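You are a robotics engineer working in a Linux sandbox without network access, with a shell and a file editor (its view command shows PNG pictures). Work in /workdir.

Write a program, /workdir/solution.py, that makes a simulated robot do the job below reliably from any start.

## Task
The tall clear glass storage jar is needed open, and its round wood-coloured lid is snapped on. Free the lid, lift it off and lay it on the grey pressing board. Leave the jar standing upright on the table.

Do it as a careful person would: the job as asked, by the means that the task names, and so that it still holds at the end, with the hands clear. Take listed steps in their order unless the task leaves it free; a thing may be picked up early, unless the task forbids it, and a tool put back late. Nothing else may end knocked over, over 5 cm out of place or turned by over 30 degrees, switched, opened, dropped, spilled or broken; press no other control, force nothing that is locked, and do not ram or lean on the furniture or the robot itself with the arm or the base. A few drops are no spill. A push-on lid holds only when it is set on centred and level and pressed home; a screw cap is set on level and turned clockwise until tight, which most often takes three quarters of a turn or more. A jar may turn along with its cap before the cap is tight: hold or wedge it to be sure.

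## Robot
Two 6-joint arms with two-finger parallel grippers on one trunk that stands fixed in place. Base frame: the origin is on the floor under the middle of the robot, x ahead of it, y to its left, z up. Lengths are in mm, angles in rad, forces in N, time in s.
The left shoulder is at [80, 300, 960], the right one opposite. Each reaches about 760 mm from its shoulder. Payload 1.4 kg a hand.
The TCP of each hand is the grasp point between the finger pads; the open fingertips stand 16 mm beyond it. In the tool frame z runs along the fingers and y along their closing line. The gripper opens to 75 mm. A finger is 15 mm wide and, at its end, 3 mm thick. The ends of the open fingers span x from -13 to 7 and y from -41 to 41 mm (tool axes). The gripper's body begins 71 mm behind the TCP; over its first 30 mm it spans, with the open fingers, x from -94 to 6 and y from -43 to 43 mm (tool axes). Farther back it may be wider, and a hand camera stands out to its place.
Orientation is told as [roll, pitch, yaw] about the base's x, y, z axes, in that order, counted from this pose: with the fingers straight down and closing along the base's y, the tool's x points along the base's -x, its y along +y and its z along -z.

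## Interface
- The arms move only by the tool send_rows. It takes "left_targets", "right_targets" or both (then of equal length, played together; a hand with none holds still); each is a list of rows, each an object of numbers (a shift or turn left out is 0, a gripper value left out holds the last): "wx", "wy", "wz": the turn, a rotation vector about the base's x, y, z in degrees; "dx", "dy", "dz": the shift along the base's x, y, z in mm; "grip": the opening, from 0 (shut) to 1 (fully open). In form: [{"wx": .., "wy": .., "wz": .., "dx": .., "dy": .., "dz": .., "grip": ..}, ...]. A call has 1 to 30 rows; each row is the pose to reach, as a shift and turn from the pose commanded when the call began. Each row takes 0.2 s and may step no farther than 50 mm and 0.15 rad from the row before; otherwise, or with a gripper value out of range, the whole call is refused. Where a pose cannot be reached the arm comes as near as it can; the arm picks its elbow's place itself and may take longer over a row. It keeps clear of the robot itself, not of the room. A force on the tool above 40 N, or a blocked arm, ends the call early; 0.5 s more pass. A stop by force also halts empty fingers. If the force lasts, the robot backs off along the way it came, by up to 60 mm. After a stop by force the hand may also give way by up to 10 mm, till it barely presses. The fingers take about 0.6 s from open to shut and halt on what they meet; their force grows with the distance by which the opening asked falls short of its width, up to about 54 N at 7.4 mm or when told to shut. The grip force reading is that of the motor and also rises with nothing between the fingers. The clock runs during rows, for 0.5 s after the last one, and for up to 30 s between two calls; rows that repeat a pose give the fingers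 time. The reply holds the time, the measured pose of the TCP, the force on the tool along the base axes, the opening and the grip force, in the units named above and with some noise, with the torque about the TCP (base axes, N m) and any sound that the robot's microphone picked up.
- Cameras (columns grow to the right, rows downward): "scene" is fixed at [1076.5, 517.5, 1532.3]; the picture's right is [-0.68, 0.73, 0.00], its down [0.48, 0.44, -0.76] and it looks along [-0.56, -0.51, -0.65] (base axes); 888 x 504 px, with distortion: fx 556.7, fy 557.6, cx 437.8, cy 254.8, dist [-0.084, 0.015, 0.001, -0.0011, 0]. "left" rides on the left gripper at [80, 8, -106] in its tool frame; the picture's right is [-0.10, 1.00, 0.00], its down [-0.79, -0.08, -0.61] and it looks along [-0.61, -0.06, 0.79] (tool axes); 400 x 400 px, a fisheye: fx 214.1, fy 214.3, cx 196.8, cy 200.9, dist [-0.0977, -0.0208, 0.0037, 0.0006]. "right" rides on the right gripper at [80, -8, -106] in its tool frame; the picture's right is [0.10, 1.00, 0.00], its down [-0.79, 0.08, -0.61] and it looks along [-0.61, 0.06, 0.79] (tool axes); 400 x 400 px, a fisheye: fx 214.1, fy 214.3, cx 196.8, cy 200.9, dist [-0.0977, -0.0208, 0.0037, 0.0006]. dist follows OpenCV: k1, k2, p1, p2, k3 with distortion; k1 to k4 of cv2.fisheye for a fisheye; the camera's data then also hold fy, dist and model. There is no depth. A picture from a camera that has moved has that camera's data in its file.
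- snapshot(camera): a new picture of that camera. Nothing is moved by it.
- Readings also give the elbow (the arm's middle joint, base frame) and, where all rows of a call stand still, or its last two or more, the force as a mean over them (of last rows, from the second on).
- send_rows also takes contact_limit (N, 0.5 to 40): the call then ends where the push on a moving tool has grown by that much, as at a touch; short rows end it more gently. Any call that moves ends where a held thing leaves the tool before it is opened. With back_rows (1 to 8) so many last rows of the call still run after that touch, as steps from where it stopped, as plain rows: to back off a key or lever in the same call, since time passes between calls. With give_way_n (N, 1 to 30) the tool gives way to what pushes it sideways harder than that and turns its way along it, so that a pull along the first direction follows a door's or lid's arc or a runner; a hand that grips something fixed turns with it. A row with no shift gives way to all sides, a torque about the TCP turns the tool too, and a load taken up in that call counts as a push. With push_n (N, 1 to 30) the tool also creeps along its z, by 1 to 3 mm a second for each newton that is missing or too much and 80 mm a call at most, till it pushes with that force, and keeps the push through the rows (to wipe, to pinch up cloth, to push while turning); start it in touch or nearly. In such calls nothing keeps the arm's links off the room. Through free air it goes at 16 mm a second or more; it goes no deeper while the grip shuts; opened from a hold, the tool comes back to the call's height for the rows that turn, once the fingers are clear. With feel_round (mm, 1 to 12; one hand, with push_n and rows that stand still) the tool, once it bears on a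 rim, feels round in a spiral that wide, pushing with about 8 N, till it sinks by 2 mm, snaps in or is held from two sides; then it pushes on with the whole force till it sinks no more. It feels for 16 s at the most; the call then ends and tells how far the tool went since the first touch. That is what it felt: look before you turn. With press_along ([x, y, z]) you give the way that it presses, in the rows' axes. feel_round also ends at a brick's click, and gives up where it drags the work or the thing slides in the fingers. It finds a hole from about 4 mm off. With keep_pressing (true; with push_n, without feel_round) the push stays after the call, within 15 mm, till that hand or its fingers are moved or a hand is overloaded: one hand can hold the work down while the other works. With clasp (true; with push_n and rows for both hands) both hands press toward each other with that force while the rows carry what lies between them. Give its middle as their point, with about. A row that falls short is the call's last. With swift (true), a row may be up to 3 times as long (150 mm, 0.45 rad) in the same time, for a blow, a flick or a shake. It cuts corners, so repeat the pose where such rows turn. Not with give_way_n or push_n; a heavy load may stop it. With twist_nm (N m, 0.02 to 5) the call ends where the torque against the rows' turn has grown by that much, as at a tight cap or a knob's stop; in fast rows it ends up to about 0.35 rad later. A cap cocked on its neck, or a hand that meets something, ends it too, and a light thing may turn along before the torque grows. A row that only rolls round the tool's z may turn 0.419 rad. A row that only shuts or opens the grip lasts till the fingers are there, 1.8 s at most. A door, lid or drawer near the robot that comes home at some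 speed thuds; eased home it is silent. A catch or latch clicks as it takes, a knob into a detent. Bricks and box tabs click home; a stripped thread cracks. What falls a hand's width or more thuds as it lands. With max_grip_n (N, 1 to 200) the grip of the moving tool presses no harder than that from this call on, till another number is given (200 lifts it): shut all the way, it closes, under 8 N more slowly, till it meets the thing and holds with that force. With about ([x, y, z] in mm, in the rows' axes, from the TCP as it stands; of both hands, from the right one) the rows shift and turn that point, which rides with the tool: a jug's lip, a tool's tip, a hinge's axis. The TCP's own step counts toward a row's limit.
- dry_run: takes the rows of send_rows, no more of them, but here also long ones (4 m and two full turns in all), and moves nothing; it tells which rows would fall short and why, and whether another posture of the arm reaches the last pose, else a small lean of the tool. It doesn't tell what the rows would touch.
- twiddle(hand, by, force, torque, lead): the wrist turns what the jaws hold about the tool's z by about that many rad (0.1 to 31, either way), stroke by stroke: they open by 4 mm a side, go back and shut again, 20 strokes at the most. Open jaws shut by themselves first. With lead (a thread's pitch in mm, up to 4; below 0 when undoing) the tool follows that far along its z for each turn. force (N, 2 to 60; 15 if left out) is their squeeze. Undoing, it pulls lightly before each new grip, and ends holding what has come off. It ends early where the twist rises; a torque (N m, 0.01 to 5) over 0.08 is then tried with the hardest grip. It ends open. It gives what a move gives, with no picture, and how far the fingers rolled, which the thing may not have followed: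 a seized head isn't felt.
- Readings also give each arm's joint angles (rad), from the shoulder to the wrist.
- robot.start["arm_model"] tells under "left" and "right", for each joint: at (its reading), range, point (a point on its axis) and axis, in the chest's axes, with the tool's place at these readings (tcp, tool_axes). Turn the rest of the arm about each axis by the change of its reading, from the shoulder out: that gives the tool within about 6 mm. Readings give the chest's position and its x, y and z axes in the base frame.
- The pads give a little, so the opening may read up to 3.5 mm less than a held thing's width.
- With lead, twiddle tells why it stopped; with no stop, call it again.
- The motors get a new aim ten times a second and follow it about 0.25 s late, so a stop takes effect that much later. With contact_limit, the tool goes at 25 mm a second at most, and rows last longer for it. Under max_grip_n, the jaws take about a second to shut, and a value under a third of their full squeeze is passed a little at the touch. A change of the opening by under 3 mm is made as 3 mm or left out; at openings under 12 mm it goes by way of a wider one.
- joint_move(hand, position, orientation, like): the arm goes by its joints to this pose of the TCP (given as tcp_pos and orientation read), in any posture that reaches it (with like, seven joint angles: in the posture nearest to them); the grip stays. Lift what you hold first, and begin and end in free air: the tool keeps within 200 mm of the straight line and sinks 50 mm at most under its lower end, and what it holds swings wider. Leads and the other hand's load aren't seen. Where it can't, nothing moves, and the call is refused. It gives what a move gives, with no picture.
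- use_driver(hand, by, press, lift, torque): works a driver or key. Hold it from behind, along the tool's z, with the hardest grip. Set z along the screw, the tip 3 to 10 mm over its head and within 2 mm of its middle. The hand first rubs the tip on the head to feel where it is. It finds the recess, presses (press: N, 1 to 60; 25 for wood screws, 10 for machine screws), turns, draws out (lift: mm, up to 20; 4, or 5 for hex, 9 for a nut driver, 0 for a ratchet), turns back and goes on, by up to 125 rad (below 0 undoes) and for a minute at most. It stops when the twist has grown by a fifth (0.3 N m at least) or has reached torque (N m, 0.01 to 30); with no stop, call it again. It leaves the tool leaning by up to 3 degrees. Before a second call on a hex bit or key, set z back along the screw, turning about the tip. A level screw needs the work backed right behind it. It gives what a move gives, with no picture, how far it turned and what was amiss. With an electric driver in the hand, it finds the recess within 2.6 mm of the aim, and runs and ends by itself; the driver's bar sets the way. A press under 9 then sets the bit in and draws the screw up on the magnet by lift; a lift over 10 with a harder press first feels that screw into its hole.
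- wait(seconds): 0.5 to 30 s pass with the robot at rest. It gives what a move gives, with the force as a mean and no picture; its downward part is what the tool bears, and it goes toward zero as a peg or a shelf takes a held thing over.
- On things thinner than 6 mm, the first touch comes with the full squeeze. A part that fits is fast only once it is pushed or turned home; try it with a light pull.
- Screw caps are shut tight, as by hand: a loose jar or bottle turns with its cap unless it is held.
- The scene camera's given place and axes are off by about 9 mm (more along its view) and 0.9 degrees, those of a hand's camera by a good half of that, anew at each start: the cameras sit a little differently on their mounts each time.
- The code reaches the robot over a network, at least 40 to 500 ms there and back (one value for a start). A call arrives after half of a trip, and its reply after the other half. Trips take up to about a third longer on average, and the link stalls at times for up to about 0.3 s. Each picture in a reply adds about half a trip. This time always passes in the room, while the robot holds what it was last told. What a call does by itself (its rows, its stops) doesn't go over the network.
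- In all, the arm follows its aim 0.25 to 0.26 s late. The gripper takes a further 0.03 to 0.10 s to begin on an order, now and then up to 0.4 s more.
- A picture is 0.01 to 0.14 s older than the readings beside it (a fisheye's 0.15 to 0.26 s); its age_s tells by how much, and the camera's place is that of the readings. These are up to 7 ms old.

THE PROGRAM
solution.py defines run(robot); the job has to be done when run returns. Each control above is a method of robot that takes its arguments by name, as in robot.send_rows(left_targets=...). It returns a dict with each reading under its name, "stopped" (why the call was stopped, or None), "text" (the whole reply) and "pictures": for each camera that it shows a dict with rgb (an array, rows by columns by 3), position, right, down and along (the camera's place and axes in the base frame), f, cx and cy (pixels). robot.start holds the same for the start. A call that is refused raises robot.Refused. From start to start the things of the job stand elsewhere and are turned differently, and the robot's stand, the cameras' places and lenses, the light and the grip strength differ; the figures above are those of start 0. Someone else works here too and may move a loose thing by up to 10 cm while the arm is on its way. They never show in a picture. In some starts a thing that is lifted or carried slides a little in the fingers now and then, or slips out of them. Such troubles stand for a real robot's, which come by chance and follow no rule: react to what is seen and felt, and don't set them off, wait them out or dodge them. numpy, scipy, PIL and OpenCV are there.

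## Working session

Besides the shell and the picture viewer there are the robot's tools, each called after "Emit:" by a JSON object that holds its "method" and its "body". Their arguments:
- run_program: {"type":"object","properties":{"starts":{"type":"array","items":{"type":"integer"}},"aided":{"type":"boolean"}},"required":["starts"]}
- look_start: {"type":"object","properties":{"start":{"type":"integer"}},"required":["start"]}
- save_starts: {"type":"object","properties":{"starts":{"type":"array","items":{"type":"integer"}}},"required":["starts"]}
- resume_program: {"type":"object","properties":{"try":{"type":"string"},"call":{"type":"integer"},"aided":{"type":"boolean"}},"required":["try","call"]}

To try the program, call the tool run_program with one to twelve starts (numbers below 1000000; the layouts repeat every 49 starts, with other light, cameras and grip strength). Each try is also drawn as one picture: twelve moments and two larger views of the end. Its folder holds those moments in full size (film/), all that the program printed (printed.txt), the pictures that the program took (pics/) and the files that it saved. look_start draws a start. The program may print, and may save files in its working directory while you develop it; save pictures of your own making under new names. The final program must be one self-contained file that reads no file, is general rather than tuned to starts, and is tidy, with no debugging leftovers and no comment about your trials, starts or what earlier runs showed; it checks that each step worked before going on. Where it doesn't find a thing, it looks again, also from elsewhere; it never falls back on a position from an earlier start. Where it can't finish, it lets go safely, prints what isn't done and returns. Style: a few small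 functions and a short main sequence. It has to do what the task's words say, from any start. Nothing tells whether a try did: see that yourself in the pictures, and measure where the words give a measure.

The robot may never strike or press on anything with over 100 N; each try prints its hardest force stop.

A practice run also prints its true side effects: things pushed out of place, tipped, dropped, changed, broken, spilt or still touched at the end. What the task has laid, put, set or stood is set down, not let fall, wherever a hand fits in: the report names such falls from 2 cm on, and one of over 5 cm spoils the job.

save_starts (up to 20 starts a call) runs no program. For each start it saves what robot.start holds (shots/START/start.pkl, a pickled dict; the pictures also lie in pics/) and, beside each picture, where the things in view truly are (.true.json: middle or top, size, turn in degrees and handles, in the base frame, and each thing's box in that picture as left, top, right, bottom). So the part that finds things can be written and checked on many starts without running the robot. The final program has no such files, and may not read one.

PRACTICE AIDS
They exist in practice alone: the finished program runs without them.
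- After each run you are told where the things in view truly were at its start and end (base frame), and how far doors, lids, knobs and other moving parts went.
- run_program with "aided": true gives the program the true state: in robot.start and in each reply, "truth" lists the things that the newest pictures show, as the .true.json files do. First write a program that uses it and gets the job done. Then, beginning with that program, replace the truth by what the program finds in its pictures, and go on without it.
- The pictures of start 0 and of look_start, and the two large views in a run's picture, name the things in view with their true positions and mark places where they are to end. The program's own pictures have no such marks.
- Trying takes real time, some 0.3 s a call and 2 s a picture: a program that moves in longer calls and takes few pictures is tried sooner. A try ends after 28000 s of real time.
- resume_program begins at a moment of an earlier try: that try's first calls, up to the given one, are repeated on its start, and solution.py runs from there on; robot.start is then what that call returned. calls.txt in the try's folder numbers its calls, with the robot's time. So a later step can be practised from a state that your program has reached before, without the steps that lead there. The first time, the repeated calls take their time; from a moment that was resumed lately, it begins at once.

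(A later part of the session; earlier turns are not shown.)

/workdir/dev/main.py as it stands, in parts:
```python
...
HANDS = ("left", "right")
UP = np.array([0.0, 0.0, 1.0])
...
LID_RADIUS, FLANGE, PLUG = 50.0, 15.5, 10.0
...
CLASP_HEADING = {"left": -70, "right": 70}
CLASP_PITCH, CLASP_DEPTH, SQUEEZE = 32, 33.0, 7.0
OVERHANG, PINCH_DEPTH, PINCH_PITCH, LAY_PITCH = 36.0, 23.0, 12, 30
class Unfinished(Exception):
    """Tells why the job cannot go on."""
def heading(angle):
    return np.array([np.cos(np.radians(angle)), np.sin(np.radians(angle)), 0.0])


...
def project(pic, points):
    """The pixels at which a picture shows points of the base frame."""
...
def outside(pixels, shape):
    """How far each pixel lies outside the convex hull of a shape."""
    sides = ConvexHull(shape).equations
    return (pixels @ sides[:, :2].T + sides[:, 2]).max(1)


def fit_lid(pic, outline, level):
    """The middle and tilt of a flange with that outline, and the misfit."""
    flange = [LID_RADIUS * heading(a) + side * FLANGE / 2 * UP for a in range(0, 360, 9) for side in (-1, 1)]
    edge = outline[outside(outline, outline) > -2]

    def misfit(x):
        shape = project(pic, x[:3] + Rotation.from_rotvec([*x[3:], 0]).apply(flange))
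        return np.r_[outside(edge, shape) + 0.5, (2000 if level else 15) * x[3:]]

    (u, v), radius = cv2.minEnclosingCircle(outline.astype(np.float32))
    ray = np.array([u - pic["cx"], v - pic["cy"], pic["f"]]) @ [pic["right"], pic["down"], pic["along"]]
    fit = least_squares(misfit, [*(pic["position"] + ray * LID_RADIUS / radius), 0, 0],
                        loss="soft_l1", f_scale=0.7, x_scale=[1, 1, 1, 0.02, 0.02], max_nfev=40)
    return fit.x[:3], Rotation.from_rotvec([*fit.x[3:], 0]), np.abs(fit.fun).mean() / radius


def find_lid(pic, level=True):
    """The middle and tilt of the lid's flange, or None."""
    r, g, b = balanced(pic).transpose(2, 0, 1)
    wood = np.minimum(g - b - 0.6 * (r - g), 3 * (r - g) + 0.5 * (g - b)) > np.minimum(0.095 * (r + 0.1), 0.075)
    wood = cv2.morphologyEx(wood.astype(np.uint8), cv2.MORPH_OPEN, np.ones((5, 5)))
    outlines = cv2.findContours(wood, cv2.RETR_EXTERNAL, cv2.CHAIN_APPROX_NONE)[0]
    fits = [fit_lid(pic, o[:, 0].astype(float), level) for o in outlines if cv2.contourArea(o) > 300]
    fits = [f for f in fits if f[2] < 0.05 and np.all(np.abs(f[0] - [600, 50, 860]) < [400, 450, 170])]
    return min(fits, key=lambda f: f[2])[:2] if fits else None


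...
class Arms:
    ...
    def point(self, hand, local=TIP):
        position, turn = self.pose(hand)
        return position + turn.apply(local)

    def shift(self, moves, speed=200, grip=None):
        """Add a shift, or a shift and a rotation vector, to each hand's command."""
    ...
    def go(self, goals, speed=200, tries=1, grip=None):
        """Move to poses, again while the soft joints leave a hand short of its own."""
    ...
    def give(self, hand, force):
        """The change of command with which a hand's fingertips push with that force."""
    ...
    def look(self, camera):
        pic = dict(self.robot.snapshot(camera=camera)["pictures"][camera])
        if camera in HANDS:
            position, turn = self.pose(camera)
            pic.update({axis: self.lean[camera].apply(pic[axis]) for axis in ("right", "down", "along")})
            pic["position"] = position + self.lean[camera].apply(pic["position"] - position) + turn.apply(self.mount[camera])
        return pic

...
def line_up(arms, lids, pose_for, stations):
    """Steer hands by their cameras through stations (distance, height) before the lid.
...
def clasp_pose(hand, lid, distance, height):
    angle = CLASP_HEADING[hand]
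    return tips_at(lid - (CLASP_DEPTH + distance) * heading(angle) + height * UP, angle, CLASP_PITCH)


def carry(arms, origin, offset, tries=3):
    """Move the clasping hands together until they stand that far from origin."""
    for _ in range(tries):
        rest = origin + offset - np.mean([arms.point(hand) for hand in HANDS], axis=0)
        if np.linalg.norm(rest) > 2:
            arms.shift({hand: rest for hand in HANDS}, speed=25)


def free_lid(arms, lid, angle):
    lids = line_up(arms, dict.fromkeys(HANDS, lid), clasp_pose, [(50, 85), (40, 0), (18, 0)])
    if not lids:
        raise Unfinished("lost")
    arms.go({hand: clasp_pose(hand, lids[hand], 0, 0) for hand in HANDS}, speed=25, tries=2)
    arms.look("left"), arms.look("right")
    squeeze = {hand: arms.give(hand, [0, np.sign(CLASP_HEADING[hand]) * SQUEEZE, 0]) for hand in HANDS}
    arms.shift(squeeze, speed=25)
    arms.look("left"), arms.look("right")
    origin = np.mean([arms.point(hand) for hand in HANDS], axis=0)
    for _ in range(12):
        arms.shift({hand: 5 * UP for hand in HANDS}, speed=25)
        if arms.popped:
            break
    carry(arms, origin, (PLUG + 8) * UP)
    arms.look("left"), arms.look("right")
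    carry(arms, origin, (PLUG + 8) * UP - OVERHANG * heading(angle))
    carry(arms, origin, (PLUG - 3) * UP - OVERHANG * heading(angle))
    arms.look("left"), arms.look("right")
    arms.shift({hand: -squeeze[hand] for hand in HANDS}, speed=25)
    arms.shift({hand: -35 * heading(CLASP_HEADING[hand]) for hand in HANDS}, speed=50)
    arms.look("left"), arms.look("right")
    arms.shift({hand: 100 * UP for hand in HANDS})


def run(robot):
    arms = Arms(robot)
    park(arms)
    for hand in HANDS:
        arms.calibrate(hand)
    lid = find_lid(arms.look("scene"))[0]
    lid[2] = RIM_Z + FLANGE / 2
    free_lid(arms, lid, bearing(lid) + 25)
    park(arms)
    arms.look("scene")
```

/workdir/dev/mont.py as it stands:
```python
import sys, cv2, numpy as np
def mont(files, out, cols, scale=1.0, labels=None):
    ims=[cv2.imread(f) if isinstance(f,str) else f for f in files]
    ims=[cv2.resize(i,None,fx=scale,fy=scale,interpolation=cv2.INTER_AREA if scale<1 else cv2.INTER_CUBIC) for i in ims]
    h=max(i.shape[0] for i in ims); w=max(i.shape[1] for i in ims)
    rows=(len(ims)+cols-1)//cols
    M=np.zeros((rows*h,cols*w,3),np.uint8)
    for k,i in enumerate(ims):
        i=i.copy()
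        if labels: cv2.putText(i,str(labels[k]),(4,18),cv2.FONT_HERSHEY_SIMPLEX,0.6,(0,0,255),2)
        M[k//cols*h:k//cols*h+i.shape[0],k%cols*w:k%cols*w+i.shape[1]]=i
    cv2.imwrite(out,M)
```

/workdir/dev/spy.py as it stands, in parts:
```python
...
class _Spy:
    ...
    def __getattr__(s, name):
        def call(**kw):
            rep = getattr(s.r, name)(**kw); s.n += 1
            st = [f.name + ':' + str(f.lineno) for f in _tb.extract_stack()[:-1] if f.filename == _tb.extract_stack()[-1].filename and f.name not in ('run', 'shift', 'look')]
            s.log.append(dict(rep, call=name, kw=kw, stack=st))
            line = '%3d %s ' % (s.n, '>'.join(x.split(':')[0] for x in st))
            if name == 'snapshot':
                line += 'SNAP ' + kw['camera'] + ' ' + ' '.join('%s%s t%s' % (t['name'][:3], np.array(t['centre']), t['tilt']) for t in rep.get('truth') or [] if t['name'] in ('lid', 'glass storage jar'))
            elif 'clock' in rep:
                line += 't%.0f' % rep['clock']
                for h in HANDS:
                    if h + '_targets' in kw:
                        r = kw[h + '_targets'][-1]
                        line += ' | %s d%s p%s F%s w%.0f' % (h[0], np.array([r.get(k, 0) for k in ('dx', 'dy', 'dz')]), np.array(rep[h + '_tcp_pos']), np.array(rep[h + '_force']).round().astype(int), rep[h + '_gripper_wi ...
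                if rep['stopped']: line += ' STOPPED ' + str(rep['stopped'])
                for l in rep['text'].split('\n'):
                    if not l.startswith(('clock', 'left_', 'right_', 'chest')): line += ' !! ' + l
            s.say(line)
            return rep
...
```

```bash
cd /workdir; cut -c1-230 runs/008_start6/trace.txt
```

```text
  1 park t1 | l d[0.  0.  4.6] p[ 251.1  108.8 1028. ] F[-2  2 -2] w75 | r d[0.  0.  4.5] p[ 258.6  -81.4 1026.9] F[-1 -3 -3] w75 !! left joints allow a turn about the tool's z of: [2.967, -1.396] !! right joints allow a turn abou
  2 park>go t3 | l d[ 39.9 191.2  18.3] p[ 290.5  301.2 1049.4] F[ 2 -1  2] w75 | r d[  32.4 -218.6   19.4] p[ 291.  -298.7 1050.6] F[1 1 1] w75 !! left joints allow a turn about the tool's z of: [2.269, -2.269] !! right joints al
  3 calibrate SNAP left gla[441.   7. 832.] t0 lid[441.   7. 917.] t0
  4 calibrate SNAP right gla[441.   7. 832.] t0 lid[441.   7. 917.] t0
  5  SNAP scene gla[441.   7. 832.] t0 lid[441.   7. 917.] t0
        lid (array([463.4,  24.3, 929.5]), array([ 0., -0.]))
  6 free_lid>line_up>go t8 | l d[ 141.4 -190.1  -29.2] p[ 429.1  111.8 1017.8] F[-3  0  0] w75 | r d[140.9 236.3 -30.4] p[ 429.7  -66.  1016.4] F[-3 -2 -2] w75 !! left joints allow a turn about the tool's z of: [1.396, -2.793] !! 
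  7 free_lid>line_up SNAP left gla[441.   7. 832.] t0 lid[441.   7. 917.] t0
        lid (array([444.2,   0.4, 921.9]), array([-0.7, -1.5]))
  8 free_lid>line_up SNAP right gla[441.   7. 832.] t0 lid[441.   7. 917.] t0
        lid (array([444.4,  13.2, 917.1]), array([-2.1, -0.8]))
  9 free_lid>line_up>go t10 | l d[-19.  -23.6   0.9] p[ 414.    85.  1017.5] F[4 0 2] w75 | r d[-18.2  -4.    1.9] p[ 416.7  -65.6 1020.5] F[4 0 0] w75 !! left joints allow a turn about the tool's z of: [1.396, -2.793] !! right jo
 10 free_lid>line_up SNAP left gla[441.   7. 832.] t0 lid[441.   7. 917.] t0
        lid (array([442.1,   1.2, 921.4]), array([-0. ,  0.2]))
 11 free_lid>line_up SNAP right gla[441.   7. 832.] t0 lid[441.   7. 917.] t0
        lid (array([443.6,  17.6, 919.9]), array([0.9, 0.2]))
 12 free_lid>line_up>go t13 | l d[  0.2  -6.4 -82.5] p[413.6  78.9 941.9] F[-1  2  2] w75 | r d[ -0.8   4.3 -88.4] p[414.2 -63.1 939.2] F[ 1 -1  2] w75 !! left joints allow a turn about the tool's z of: [1.396, -2.618] !! right jo
 13 free_lid>line_up>go t14 | l d[ 0.6 -0.3 -6.9] p[412.9  79.6 930.9] F[-2  1  1] w75 | r d[ 1.7  1.8 -7.1] p[415.6 -61.6 929.8] F[ 0 -1  2] w75 !! left joints allow a turn about the tool's z of: [1.396, -2.618] !! right joints a
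 14 free_lid>line_up>go t15 | l d[ 1.3 -1.   4.1] p[415.   78.5 934.6] F[-2  0  0] w75 | r d[0.3 0.3 2.3] p[416.8 -61.2 930.6] F[0 0 2] w75 !! left joints allow a turn about the tool's z of: [1.396, -2.618] !! right joints allow a
 15 free_lid>line_up SNAP left gla[441.   7. 832.] t0 lid[441.   7. 917.] t0
        lid (array([440.4,  16.5, 922.3]), array([ 0., -0.]))
 16 free_lid>line_up SNAP right gla[441.   7. 832.] t0 lid[441.   7. 917.] t0
        lid (array([441.6,   0.6, 920.5]), array([0., 0.]))
 17 free_lid>line_up>go t17 | l d[-2.7 15.3  1.2] p[415.8  90.5 933. ] F[ 4 -3 -1] w75 | r d[ -3.4 -15.5   3.4] p[414.5 -75.1 928.3] F[ 3  1 -2] w75 !! left joints allow a turn about the tool's z of: [1.396, -2.793] !! right joint
 18 free_lid>line_up>go t18 | l d[-3.5  3.3  2.8] p[410.5  94.8 936. ] F[ 3 -1  1] w75 | r d[-1.1 -1.6  5.7] p[412.3 -75.9 936.3] F[ 2  2 -1] w75 !! left joints allow a turn about the tool's z of: [1.396, -2.793] !! right joints a
 19 free_lid>line_up>go t19 | l d[ 1.8 -1.  -0.2] p[409.8  94.6 935.4] F[ 3  0 -1] w75 | r d[ 1.1 -0.8 -2.3] p[412.8 -76.5 936. ] F[1 1 1] w75 !! left joints allow a turn about the tool's z of: [1.396, -2.793] !! right joints allo
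 20 free_lid>line_up SNAP left gla[441.   7. 832.] t0 lid[441.   7. 917.] t0
        lid (array([440.9,  25.8, 922.7]), array([ 0., -0.]))
 21 free_lid>line_up SNAP right gla[441.   7. 832.] t0 lid[441.   7. 917.] t0
        lid (array([443.3,   4. , 920.6]), array([ 0., -0.]))
 22 free_lid>line_up>go t21 | l d[2.9 8.5 0.7] p[413.3 103.8 935.3] F[ 2 -2 -2] w75 | r d[ 2.4  3.1 -2. ] p[412.7 -75.3 933.9] F[-3 -1  1] w75 !! left joints allow a turn about the tool's z of: [1.396, -2.793] !! right joints allo
 23 free_lid>line_up>go t23 | l d[-0.6 -0.7  0.8] p[412.9 103.  936.5] F[-3 -1 -4] w75 | r d[2.5 1.9 0.1] p[414.  -74.2 931.5] F[-5 -1 -1] w75 !! left joints allow a turn about the tool's z of: [1.396, -2.793] !! right joints allo
 24 free_lid>line_up>go t24 | l d[-0.2  0.1 -0.4] p[412.  103.  935.9] F[-2  0 -2] w75 | r d[1.2 0.8 2.5] p[416.4 -72.8 935.3] F[2 0 1] w75 !! left joints allow a turn about the tool's z of: [1.396, -2.793] !! right joints allow a
 25 free_lid>line_up SNAP left gla[441.   7. 832.] t0 lid[441.   7. 917.] t0
        lid (array([441.5,  26.9, 922.2]), array([ 0., -0.]))
 26 free_lid>line_up SNAP right gla[441.   7. 832.] t0 lid[441.   7. 917.] t0
        lid (array([442.2,   7. , 920.4]), array([ 0., -0.]))
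 27 free_lid>line_up>go t26 | l d[  8.9 -19.4  -0.2] p[419.5  85.4 938.9] F[-3  1  0] w75 | r d[ 5.2 23.1 -1.4] p[420.3 -51.  932.3] F[-4 -2  0] w75 !! left joints allow a turn about the tool's z of: [1.396, -2.793] !! right joint
 28 free_lid>line_up>go t27 | l d[ 1.4 -1.8 -3.2] p[422.3  83.5 937.1] F[-2  2  0] w75 | r d[1.3 1.3 1.6] p[423.4 -49.  935.9] F[-3 -1  0] w75 !! left joints allow a turn about the tool's z of: [1.396, -2.793] !! right joints allo
 29 free_lid>line_up>go t28 | l d[-1.4  0.1 -1.4] p[422.6  83.  936.7] F[-1  2  1] w75 | r d[-1.8 -0.7 -2. ] p[423.8 -48.1 936.4] F[-4 -2  0] w75 !! left joints allow a turn about the tool's z of: [1.396, -2.793] !! right joints a
 30 free_lid>line_up SNAP left gla[441.   7. 832.] t0 lid[441.   7. 917.] t0
        lid (array([432.5,  18.8, 922.3]), array([ 0., -0.]))
 31 free_lid>line_up SNAP right gla[441.   7. 832.] t0 lid[441.   7. 917.] t0
        lid (array([443.1,  10.6, 920.4]), array([ 0.8, -0. ]))
 32 free_lid>line_up>go t30 | l d[-10.8  -7.6  -0.9] p[412.8  74.8 930.4] F[ 4 -1  0] w75 | r d[-1.4  1.9 -3.4] p[423.5 -47.  935.2] F[-1  0  1] w75 !! left joints allow a turn about the tool's z of: [1.396, -2.618] !! right joint
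 33 free_lid>line_up>go t32 | l d[-1.   0.6  5.4] p[412.1  74.9 937.1] F[ 4  0 -2] w75 | r d[-1.1  0.8 -2.2] p[422.6 -46.4 931.5] F[ 0 -1  0] w75 !! left joints allow a turn about the tool's z of: [1.396, -2.618] !! right joints a
 34 free_lid>line_up SNAP left gla[441.   7. 832.] t0 lid[441.   7. 917.] t0
        lid (array([430.7,  17.5, 923. ]), array([ 0., -0.]))
 35 free_lid>line_up SNAP right gla[441.   7. 832.] t0 lid[441.   7. 917.] t0
        lid (array([442. ,   7. , 920.2]), array([0., 0.]))
 36 free_lid>go t34 | l d[  4.2 -17.7  -0.6] p[410.6  59.7 937.5] F[-3  2 -2] w75 | r d[ 4.9 13.6  2.2] p[424.8 -35.8 930.3] F[-4 -3  1] w75 !! left joints allow a turn about the tool's z of: [1.571, -2.618] !! right joints allow 
 37 free_lid>go t36 | l d[ 5.7 -2.5 -1. ] p[416.6  56.7 937.4] F[-4  2  0] w75 | r d[2.7 3.  3.4] p[426.6 -34.3 930.7] F[-4 -3 -1] w75 !! left joints allow a turn about the tool's z of: [1.571, -2.618] !! right joints allow a turn
 38 free_lid SNAP left gla[441.   8. 832.] t0 lid[442.   8. 917.] t0
 39 free_lid SNAP right gla[442.   8. 832.] t0 lid[442.   8. 917.] t0
 40 free_lid t39 | l d[ -7.1 -24.7  15.8] p[412.1  34.  951.2] F[-4  1  0] w75 | r d[-6.6 26.4 17.2] p[424.3  -8.7 947.5] F[-2 -2  0] w75 !! left joints allow a turn about the tool's z of: [1.571, -2.618] !! right joints allow a t
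 41 free_lid SNAP left gla[439.  19. 837.] t7 lid[435.  29. 921.] t7
 42 free_lid SNAP right gla[439.  19. 837.] t7 lid[435.  29. 921.] t7
 43 free_lid t41 | l d[0. 0. 5.] p[413.9  32.8 955.4] F[-1  0 -1] w75 | r d[0. 0. 5.] p[425.2  -5.9 953. ] F[-2 -1  0] w75 !! left joints allow a turn about the tool's z of: [1.571, -2.618] !! right joints allow a turn about the t
 44 free_lid t42 | l d[0. 0. 5.] p[413.8  32.9 957. ] F[-1  0 -2] w75 | r d[0. 0. 5.] p[423.5  -6.4 953.1] F[-1 -1 -2] w75 !! left joints allow a turn about the tool's z of: [1.571, -2.618] !! right joints allow a turn about the t
 45 free_lid t44 | l d[0. 0. 5.] p[413.8  32.2 960.1] F[ 0  1 -2] w75 | r d[0. 0. 5.] p[422.8  -6.5 956.1] F[-1 -1 -4] w75 !! left joints allow a turn about the tool's z of: [1.571, -2.618] !! right joints allow a turn about the t
 46 free_lid t45 | l d[0. 0. 5.] p[413.9  32.2 965.8] F[-1  1 -3] w75 | r d[0. 0. 5.] p[422.8  -6.1 961. ] F[ 0  0 -2] w75 !! left joints allow a turn about the tool's z of: [1.571, -2.618] !! right joints allow a turn about the t
 47 free_lid t46 | l d[0. 0. 5.] p[414.1  31.7 970.3] F[-1 -1 -2] w75 | r d[0. 0. 5.] p[423.1  -5.7 966.3] F[ 0  0 -3] w75 !! left joints allow a turn about the tool's z of: [1.571, -2.618] !! right joints allow a turn about the t
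 48 free_lid t48 | l d[0. 0. 5.] p[414.8  31.8 976.9] F[ 1 -1 -2] w75 | r d[0. 0. 5.] p[423.3  -5.6 972.1] F[ 0  0 -4] w75 !! left joints allow a turn about the tool's z of: [1.571, -2.618] !! right joints allow a turn about the t
 49 free_lid t49 | l d[0. 0. 5.] p[414.4  31.9 981.3] F[-2  0 -4] w75 | r d[0. 0. 5.] p[422.8  -5.8 976.7] F[ 3  0 -2] w75 !! left joints allow a turn about the tool's z of: [1.571, -2.618] !! right joints allow a turn about the t
 50 free_lid t50 | l d[0. 0. 5.] p[414.   32.1 985.8] F[ 0 -1 -3] w75 | r d[0. 0. 5.] p[422.4  -5.9 981.8] F[ 1  0 -2] w75 !! left joints allow a turn about the tool's z of: [1.571, -2.618] !! right joints allow a turn about the t
 51 free_lid t52 | l d[0. 0. 5.] p[413.9  32.  990.1] F[ 0  0 -3] w75 | r d[0. 0. 5.] p[422.7  -5.1 987.1] F[ 0  0 -2] w75 !! left joints allow a turn about the tool's z of: [1.571, -2.618] !! right joints allow a turn about the t
 52 free_lid t53 | l d[0. 0. 5.] p[413.9  31.6 995.3] F[ 0  0 -3] w75 | r d[0. 0. 5.] p[422.6  -5.6 991.8] F[ 1  0 -3] w75 !! left joints allow a turn about the tool's z of: [1.571, -2.618] !! right joints allow a turn about the t
 53 free_lid t55 | l d[0. 0. 5.] p[ 414.    31.6 1000.7] F[ 0  1 -4] w75 | r d[0. 0. 5.] p[423.6  -5.  996.7] F[ 2  1 -1] w75 !! left joints allow a turn about the tool's z of: [1.571, -2.618] !! right joints allow a turn about th
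 54 free_lid t56 | l d[0. 0. 5.] p[ 414.3   31.4 1005.5] F[ 1  0 -2] w75 | r d[0. 0. 5.] p[ 423.5   -4.9 1000.7] F[ 1  0 -2] w75 !! left joints allow a turn about the tool's z of: [1.571, -2.618] !! right joints allow a turn about
 55 free_lid>carry t59 | l d[ -0.4  -0.7 -35.8] p[414.   30.5 982.8] F[0 1 2] w75 | r d[ -0.4  -0.7 -35.8] p[423.2  -5.1 979.2] F[2 0 2] w75 !! left joints allow a turn about the tool's z of: [1.571, -2.618] !! right joints allow 
 56 free_lid>carry t60 | l d[ -0.4  -0.1 -13.9] p[413.6  30.1 969. ] F[1 0 3] w75 | r d[ -0.4  -0.1 -13.9] p[423.5  -4.3 966. ] F[ 1 -1  2] w75 !! left joints allow a turn about the tool's z of: [1.571, -2.618] !! right joints all
 57 free_lid SNAP left gla[445.  10. 832.] t0 lid[445.  10. 917.] t0
 58 free_lid SNAP right gla[445.  10. 832.] t0 lid[445.  10. 917.] t0
 59 free_lid>carry t63 | l d[-35.9   5.5  -0.4] p[377.6  35.8 960.2] F[ 4 -1  0] w75 | r d[-35.9   5.5  -0.4] p[387.2   1.4 957.9] F[4 0 0] w75 !! left joints allow a turn about the tool's z of: [1.571, -2.618] !! right joints all
 60 free_lid>carry t65 | l d[ 0.6 -0.2  8.2] p[376.3  36.2 965. ] F[-1  1 -2] w75 | r d[ 0.6 -0.2  8.2] p[385.3   0.2 961.1] F[ 0  0 -3] w75 !! left joints allow a turn about the tool's z of: [1.571, -2.618] !! right joints allow 
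 61 free_lid>carry t66 | l d[2.2 0.2 4.2] p[378.3  36.  969.3] F[ 0  0 -2] w75 | r d[2.2 0.2 4.2] p[387.1   0.9 964.8] F[ 0 -1 -3] w75 !! left joints allow a turn about the tool's z of: [1.571, -2.618] !! right joints allow a turn
 62 free_lid>carry t68 | l d[  0.3  -0.  -10.8] p[379.5  35.1 968.9] F[0 1 2] w75 | r d[  0.3  -0.  -10.8] p[389.    1.3 965.2] F[1 0 1] w75 !! left joints allow a turn about the tool's z of: [1.571, -2.618] !! right joints allow 
 63 free_lid>carry t69 | l d[ -1.4   0.2 -10.9] p[378.6  35.1 959.1] F[0 0 2] w75 | r d[ -1.4   0.2 -10.9] p[388.2   1.6 955.7] F[ 0 -1  1] w75 !! left joints allow a turn about the tool's z of: [1.571, -2.618] !! right joints all
 64 free_lid SNAP left gla[445.  10. 832.] t0 lid[445.  10. 917.] t0
 65 free_lid SNAP right gla[445.  10. 832.] t0 lid[445.  10. 917.] t0
 66 free_lid t72 | l d[  7.1  24.7 -15.8] p[386.6  56.3 943.1] F[ 1 -1  2] w75 | r d[  6.6 -26.4 -17.2] p[398.  -17.8 943.3] F[3 2 0] w75 !! left joints allow a turn about the tool's z of: [1.571, -2.618] !! right joints allow a t
 67 free_lid t74 | l d[-12.   32.9  -0. ] p[377.3  92.2 937.6] F[ 2 -2  0] w75 | r d[-12.  -32.9  -0. ] p[383.7 -55.3 933.6] F[3 1 0] w75 !! left joints allow a turn about the tool's z of: [1.396, -2.793] !! right joints allow a t
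 68 free_lid SNAP left gla[445.  10. 832.] t0 lid[445.  10. 917.] t0
 69 free_lid SNAP right gla[445.  10. 832.] t0 lid[445.  10. 917.] t0
 70 free_lid t76 | l d[  0.   0. 100.] p[ 375.3   94.4 1031.8] F[ 0 -1 -2] w75 | r d[  0.   0. 100.] p[ 381.4  -57.6 1027.4] F[-1  0 -3] w75 !! left joints allow a turn about the tool's z of: [1.396, -2.793] !! right joints allow 
 71 park t77 | l d[0. 0. 0.] p[ 375.3   94.4 1031.9] F[-1 -1 -3] w75 | r d[0.  0.  2.6] p[ 382.2  -56.7 1031.9] F[-1  1 -2] w75 !! left joints allow a turn about the tool's z of: [1.396, -2.793] !! right joints allow a turn about 
 72 park>go t81 | l d[-84.3 205.6  14.4] p[ 289.9  296.2 1052. ] F[-4 -1 -5] w75 | r d[ -91.2 -243.3   14.4] p[ 289.7 -300.4 1050.6] F[-2  1 -2] w75 !! left joints allow a turn about the tool's z of: [2.269, -2.269] !! right joint
 73  SNAP scene gla[445.  10. 832.] t0 lid[445.  10. 917.] t0
```

```bash
cd /workdir; sed -i "s/('clock', 'left_', 'right_', 'chest')/('clock', 'left', 'right', 'chest')/" dev/spy.py; cat > dev/view.py <<'E'
import sys; sys.path.insert(0,'/workdir/dev')
import pickle, numpy as np, cv2
from main import *
from mont import mont
def draw(p,c,tilt,im,k):
    for z in (-7.75,7.75):
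        uv=project(p,c+tilt.apply([50*heading(a)+z*UP for a in range(0,360,6)]))
        cv2.polylines(im,[((uv*k+(k-1)/2)*16).round().astype(np.int32)],True,(255,0,0),1,cv2.LINE_AA,4)
if __name__=='__main__':
    log=pickle.load(open(f'/workdir/runs/{sys.argv[1]}/log.pkl','rb'))
    ids=[int(a) for a in sys.argv[2].split(',')] if len(sys.argv)>2 and sys.argv[2]!='all' else [i for i,r in enumerate(log) if r.get('call')=='snapshot']
    full=len(sys.argv)>3
    ims=[]
    for i in ids:
        (c,p),=log[i]['pictures'].items(); k=1 if full else 2
        im=cv2.resize(p['rgb'][...,::-1],None,fx=k,fy=k,interpolation=cv2.INTER_CUBIC)
        if log[i].get('fit'): draw(log[i]['used'],*log[i]['fit'][:2],im,k)
        ims.append(cv2.resize(im,(400,227)) if c=='scene' else im if full else im[200:480,200:600])
    mont(ims,'/workdir/dev/m0.png',4,1,ids)
E
python3 dev/view.py 008_start6 10,11,15,16,20,21,25,26,30,31,34,35,38,39,41,42
```

```text
(no output)
```

View /workdir/dev/m0.png

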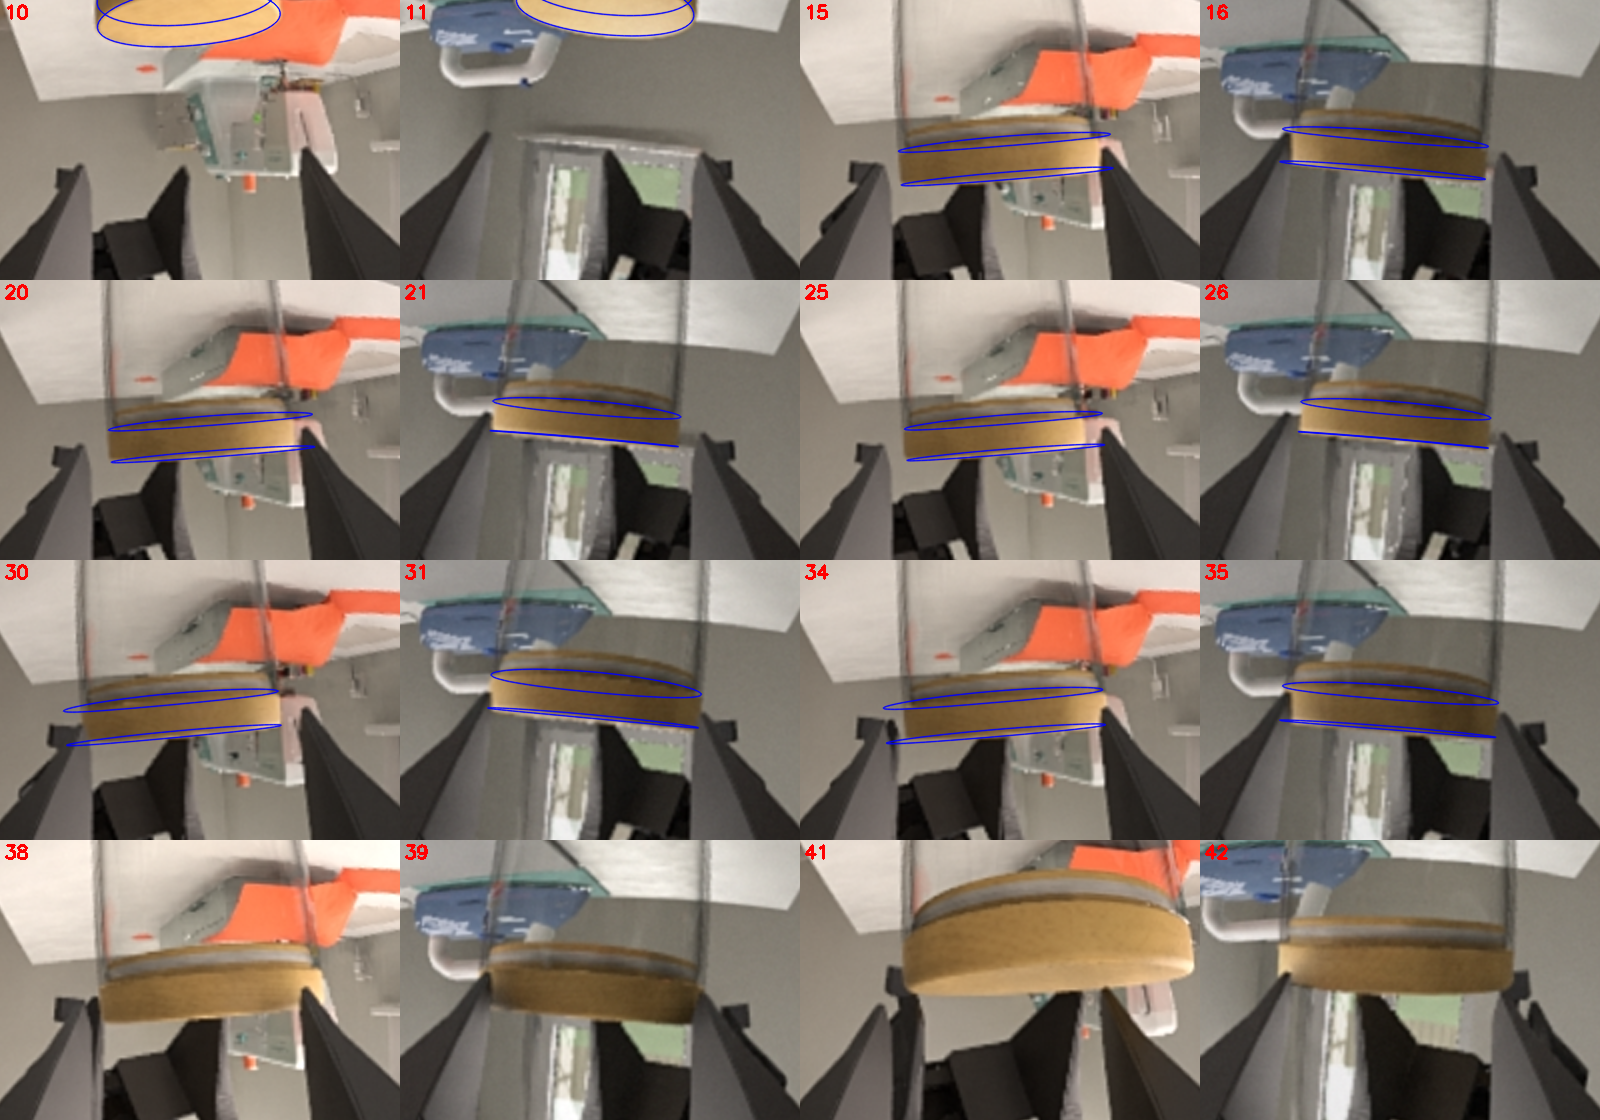

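```bash
cd /workdir; python3 - <<'E'
s=open('dev/main.py').read()
a=s.index('def fit_lid'); b=s.index('def find_lid')
s=s[:a]+'''def fit_lid(pic, outline, level):
    """The middle and tilt of a flange with that outline, and the misfit."""
    ring = np.array([LID_RADIUS * heading(angle) for angle in range(0, 360, 9)])
    edge = outline[outside(outline, outline) > -2]

    def misfit(x):
        flange = np.vstack([ring + side * (FLANGE + x[5]) / 2 * UP for side in (-1, 1)])
        shape = project(pic, x[:3] + Rotation.from_rotvec([*x[3:5], 0]).apply(flange))
        return np.r_[outside(edge, shape) + 0.5, x[3:] * ([2000, 2000, 0.5] if level else [15, 15, 100])]

    (u, v), radius = cv2.minEnclosingCircle(outline.astype(np.float32))
    ray = np.array([u - pic["cx"], v - pic["cy"], pic["f"]]) @ [pic["right"], pic["down"], pic["along"]]
    fit = least_squares(misfit, [*(pic["position"] + ray * LID_RADIUS / radius), 0, 0, 0],
                        loss="soft_l1", f_scale=0.7, x_scale=[1, 1, 1, 0.02, 0.02, 1], max_nfev=40)
    return fit.x[:3], Rotation.from_rotvec([*fit.x[3:5], 0]), np.abs(fit.fun).mean() / radius


'''+s[b:]
open('dev/main.py','w').write(s)
E
cat > dev/refit.py <<'E'
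import sys; sys.path.insert(0,'/workdir/dev')
import pickle, numpy as np
from main import *
np.set_printoptions(precision=1,suppress=True,linewidth=170)
log=pickle.load(open(f'/workdir/runs/{sys.argv[1]}/log.pkl','rb'))
for cam in HANDS:
  for i,r in enumerate(log):
    if r.get('used') and cam in r['pictures']:
        p=dict(r['used'],rgb=r['pictures'][cam]['rgb'])
        a=find_lid(p,True); b=find_lid(p,False)
        print(i,cam,'level',a and a[0],'free',b and (b[0],b[1].as_rotvec(degrees=True)[:2]))
E
python3 dev/refit.py 008_start6
```

```text
7 left level [444.3   0.3 921.8] free (array([444.2,   0.4, 921.9]), array([-0.7, -1.5]))
10 left level [441.9   1.8 921.6] free (array([442.1,   1.2, 921.4]), array([-0. ,  0.2]))
15 left level [442.1   1.5 922.3] free (array([440.5,  17.5, 921.5]), array([ 1.2, -0.3]))
20 left level [443.6  -0.3 922.4] free (array([440.9,  25.9, 922.7]), array([ 0.5, -1.1]))
25 left level [443.9   1.2 922. ] free (array([443.7,   1.9, 923.5]), array([-3.2, -2.2]))
30 left level [443.1  -1.2 922. ] free (array([442.8,  -0.2, 923.7]), array([-3.5, -1.9]))
34 left level [442.2  -1.5 922.8] free (array([430.5,  17.7, 921.4]), array([ 2.1, -0.1]))
8 right level [444.1  12.1 917.8] free (array([444.4,  13.2, 917.1]), array([-2.1, -0.8]))
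11 right level [443.5  17.1 920. ] free (array([443.6,  17.6, 919.9]), array([0.9, 0.2]))
16 right level [443.6  13.5 920.3] free (array([441.6,   0.6, 920.7]), array([0.4, 0.3]))
21 right level [444.7   8.4 920.4] free (array([444.5,   7.8, 920.7]), array([ 1.2, -0.2]))
26 right level [443.2  10.2 920.3] free (array([443.1,  10. , 920.7]), array([ 1.1, -0.5]))
31 right level [443.8  13.1 920.1] free (array([443.6,  12.4, 920.4]), array([ 1.3, -0.3]))
35 right level [443.6  17.6 920. ] free (array([443.4,  17.3, 921.1]), array([ 2.9, -0.3]))
```

```bash
cd /workdir; python3 - <<'E'
s=open('dev/main.py').read()
a=s.index('def free_lid'); b=s.index('def run(')
s=s[:a]+'''def span(arms):
    return arms.point("left")[1] - arms.point("right")[1]


def free_lid(arms, lid, angle):
    lids = line_up(arms, dict.fromkeys(HANDS, lid), clasp_pose, [(50, 85), (28, 0)])
    if not lids:
        raise Unfinished("lost")
    arms.go({hand: clasp_pose(hand, lids[hand], 4, 0) for hand in HANDS}, speed=25, tries=3)
    inward = {hand: heading(90 * np.sign(CLASP_HEADING[hand])) for hand in HANDS}
    for _ in range(7):
        before = span(arms)
        arms.shift({hand: 4 * inward[hand] for hand in HANDS}, speed=20)
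        if before - span(arms) < 3:
            break
    arms.look("left"), arms.look("right")
    squeeze = {hand: arms.give(hand, SQUEEZE * inward[hand]) for hand in HANDS}
    arms.shift(squeeze, speed=25)
    arms.look("left"), arms.look("right")
    origin = np.mean([arms.point(hand) for hand in HANDS], axis=0)
    for _ in range(12):
        arms.shift({hand: 5 * UP for hand in HANDS}, speed=25)
        if arms.popped:
            break
    arms.look("left")
    carry(arms, origin, (PLUG + 8) * UP)
    arms.look("left"), arms.look("right")
    carry(arms, origin, (PLUG + 8) * UP - OVERHANG * heading(angle))
    carry(arms, origin, (PLUG - 3) * UP - OVERHANG * heading(angle))
    arms.look("left"), arms.look("right")
    arms.shift({hand: -squeeze[hand] for hand in HANDS}, speed=25)
    arms.shift({hand: -35 * heading(CLASP_HEADING[hand]) for hand in HANDS}, speed=50)
    arms.look("left"), arms.look("right")
    arms.shift({hand: 100 * UP for hand in HANDS})


'''+s[b:]
s=s.replace("32, 33.0, 7.0","32, 33.0, 5.0")
open('dev/main.py','w').write(s)
E
cat dev/main.py dev/spy.py > solution.py
```

```text
(no output)
```

Emit:
{"method": "run_program", "body": {"starts": [6], "aided": true}}

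```text
start 6: the program ran to its end; ended at 53 s after 47 calls; force stops 0; side effects: jar/cap on the floor; picture: runs/009_start6/film.png
truly, at the start (base frame, mm): glass storage jar middle [441.0, 7.0, 832.0], turned 56.0 degrees; pressing board top [710.0, 110.0, 761.0], turned -90.0 degrees; lid middle [441.0, 7.0, 917.0], turned 56.0 degrees
truly, at the end (base frame, mm): glass storage jar middle [452.0, 8.0, 832.0], turned 56.0 degrees; pressing board top [710.0, 110.0, 761.0], turned -90.0 degrees
truly, parts that move: iron heat dial turns from 0 (shut) to 270 (open) degrees: 0 at the start, 0 to 0 on the way, 0 at the end
```

```bash
cd /workdir; cut -c1-190 runs/009_start6/trace.txt | sed -n '14,200p' | sed 's/free_lid/f/'
```

```text
        lid (array([441.9,   1.1, 921. ]), array([0. , 0.3]))
 11 f>line_up SNAP right gla[441.   7. 832.] t0 lid[441.   7. 917.] t0
        lid (array([443.8,  17. , 919.8]), array([ 0.6, -0.1]))
 12 f>line_up>go t13 | l d[  6.1 -18.3 -80.6] p[418.9  67.2 942.5] F[1 1 2] w75 | r d[  2.9  16.8 -87.4] p[418.1 -51.9 938.6] F[2 0 2] w75
 13 f>line_up>go t14 | l d[-0.5 -0.1 -7.8] p[416.1  67.8 930.1] F[-2  2  0] w75 | r d[ 1.4  1.7 -6.3] p[419.5 -49.6 931.9] F[ 0 -1  2] w75
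 14 f>line_up>go t15 | l d[ 2.3 -0.7  4.6] p[418.6  66.6 933.9] F[-2  1  0] w75 | r d[ 0.  -0.6  0.4] p[419.5 -49.7 931.9] F[1 0 2] w75
 15 f>line_up SNAP left gla[441.   7. 832.] t0 lid[441.   7. 917.] t0
        lid (array([442. ,  -1.7, 922.6]), array([ 0., -0.]))
 16 f>line_up SNAP right gla[441.   7. 832.] t0 lid[441.   7. 917.] t0
        lid (array([443.7,  19.1, 919.9]), array([0., 0.]))
 17 f>go t18 | l d[  7.6 -24.8   2.1] p[427.8  47.5 937.1] F[-4  5  0] w75 | r d[ 8.4 25.3  1.5] p[426.9 -34.  926.1] F[-2 -4  0] w75
 18 f>go t20 | l d[-1.6 -5.7 -1.1] p[428.7  46.7 937.2] F[-3  7  2] w75 | r d[1.  9.6 7.3] p[429.  -33.  926.9] F[-4 -7  1] w75
 19 f>go t21 | l d[-2.5 -4.9 -1.2] p[429.1  46.5 937.1] F[-2  8  3] w75 | r d[-1.1  8.6  6.5] p[429.3 -32.3 927.2] F[-1 -8  1] w75
 20 f t22 | l d[ 0. -4.  0.] p[429.6  46.2 936.9] F[-4  8  4] w75 | r d[0. 4. 0.] p[429.8 -31.9 926.9] F[ -4 -10   1] w75
 21 f SNAP left gla[446.   7. 832.] t1 lid[447.   8. 917.] t1
 22 f SNAP right gla[446.   7. 832.] t1 lid[447.   8. 917.] t1
 23 f t25 | l d[ -5.3 -18.8  11.7] p[431.9  44.7 937.8] F[-5 15  5] w75 | r d[-4.2 20.3 12.8] p[432.7 -29.5 927. ] F[ -4 -13   1] w75
 24 f SNAP left gla[450.   8. 832.] t0 lid[450.   8. 917.] t0
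 25 f SNAP right gla[450.   8. 832.] t0 lid[450.   8. 917.] t0
 26 f t27 | l d[0. 0. 5.] p[432.   44.6 938.1] F[-5 14  2] w75 | r d[0. 0. 5.] p[432.7 -29.5 927.3] F[ -5 -15  -1] w75
 27 f t29 | l d[0. 0. 5.] p[432.5  44.9 939.7] F[-4 13  0] w75 | r d[0. 0. 5.] p[433.1 -29.2 928.9] F[ -4 -14  -2] w75 !! heard: pop
 28 f SNAP left gla[450.   9. 832.] t0 lid[451.   9. 918.] t0
 29 f>carry t31 | l d[-0.5 -0.3 16.1] p[432.2  44.7 946.7] F[ 0 12 -1] w75 | r d[-0.5 -0.3 16.1] p[432.8 -29.1 935. ] F[  0 -12  -4] w75
 30 f>carry t32 | l d[ 0.1 -0.3  9.7] p[432.7  44.6 957.2] F[ 0 12 -2] w75 | r d[ 0.1 -0.3  9.7] p[433.7 -29.  944.4] F[  1 -11  -5] w75
 31 f SNAP left gla[449.   9. 832.] t0 lid[451.   9. 933.] t1
 32 f SNAP right gla[449.   9. 832.] t0 lid[451.   9. 933.] t1
 33 f>carry t36 | l d[-36.2   5.4  -0.2] p[397.9  49.  960.5] F[ 3 11  2] w75 | r d[-36.2   5.4  -0.2] p[398.4 -23.8 945.8] F[  6 -10  -2] w75
 34 f>carry t37 | l d[-1.1  0.7 -2.4] p[396.9  49.4 959. ] F[ 3 11  3] w75 | r d[-1.1  0.7 -2.4] p[397.1 -23.4 944.4] F[ 5 -9 -1] w75
 35 f>carry t38 | l d[ -0.    0.3 -12. ] p[396.5  49.2 953.3] F[ 0 11  3] w75 | r d[ -0.    0.3 -12. ] p[396.7 -23.3 938.4] F[  1 -11   0] w75
 36 f>carry t40 | l d[ 0.2  0.4 -6.2] p[397.3  49.  951.3] F[-1 12  5] w75 | r d[ 0.2  0.4 -6.2] p[397.9 -22.8 937.6] F[  1 -12   2] w75
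 37 f>carry t41 | l d[-0.9  0.2 -4.9] p[398.8  49.2 950.6] F[-1 13  8] w75 | r d[-0.9  0.2 -4.9] p[399.4 -22.5 936.9] F[ -1 -13   6] w75
 38 f SNAP left gla[451.   9. 832.] t0 lid[418.  15. 927.] t0
 39 f SNAP right gla[451.   9. 832.] t0 lid[418.  15. 927.] t0
 40 f t44 | l d[  5.3  18.8 -11.7] p[399.4  50.5 950.2] F[-2  7  6] w75 | r d[  4.2 -20.3 -12.8] p[400.1 -23.4 936.7] F[ 4 -7  2] w75
 41 f t45 | l d[-12.   32.9  -0. ] p[375.4  65.5 943.1] F[ 4 -2  0] w75 | r d[-12.  -32.9  -0. ] p[376.4 -28.9 949.4] F[3 2 0] w75 !! heard: thud
 42 f SNAP left gla[452.   8. 832.] t0
 43 f SNAP right gla[452.   8. 832.] t0
 44 f t48 | l d[  0.   0. 100.] p[ 371.5   68.7 1036.8] F[-2  0 -3] w75 | r d[  0.   0. 100.] p[ 376.3  -27.4 1045.2] F[ 1  0 -3] w75
 45 park t49 | l d[0. 0. 0.] p[ 371.5   68.7 1036.9] F[ 0 -1 -3] w75 | r d[0. 0. 0.] p[ 376.3  -27.4 1045.3] F[ 1 -1 -2] w75
 46 park>go t52 | l d[-80.5 231.3   9.4] p[ 291.8  297.2 1052.7] F[-3 -1 -4] w75 | r d[ -85.3 -272.6    1. ] p[ 290.5 -300.3 1053.4] F[-2  1 -2] w75
 47  SNAP scene gla[452.   8. 832.] t0
```

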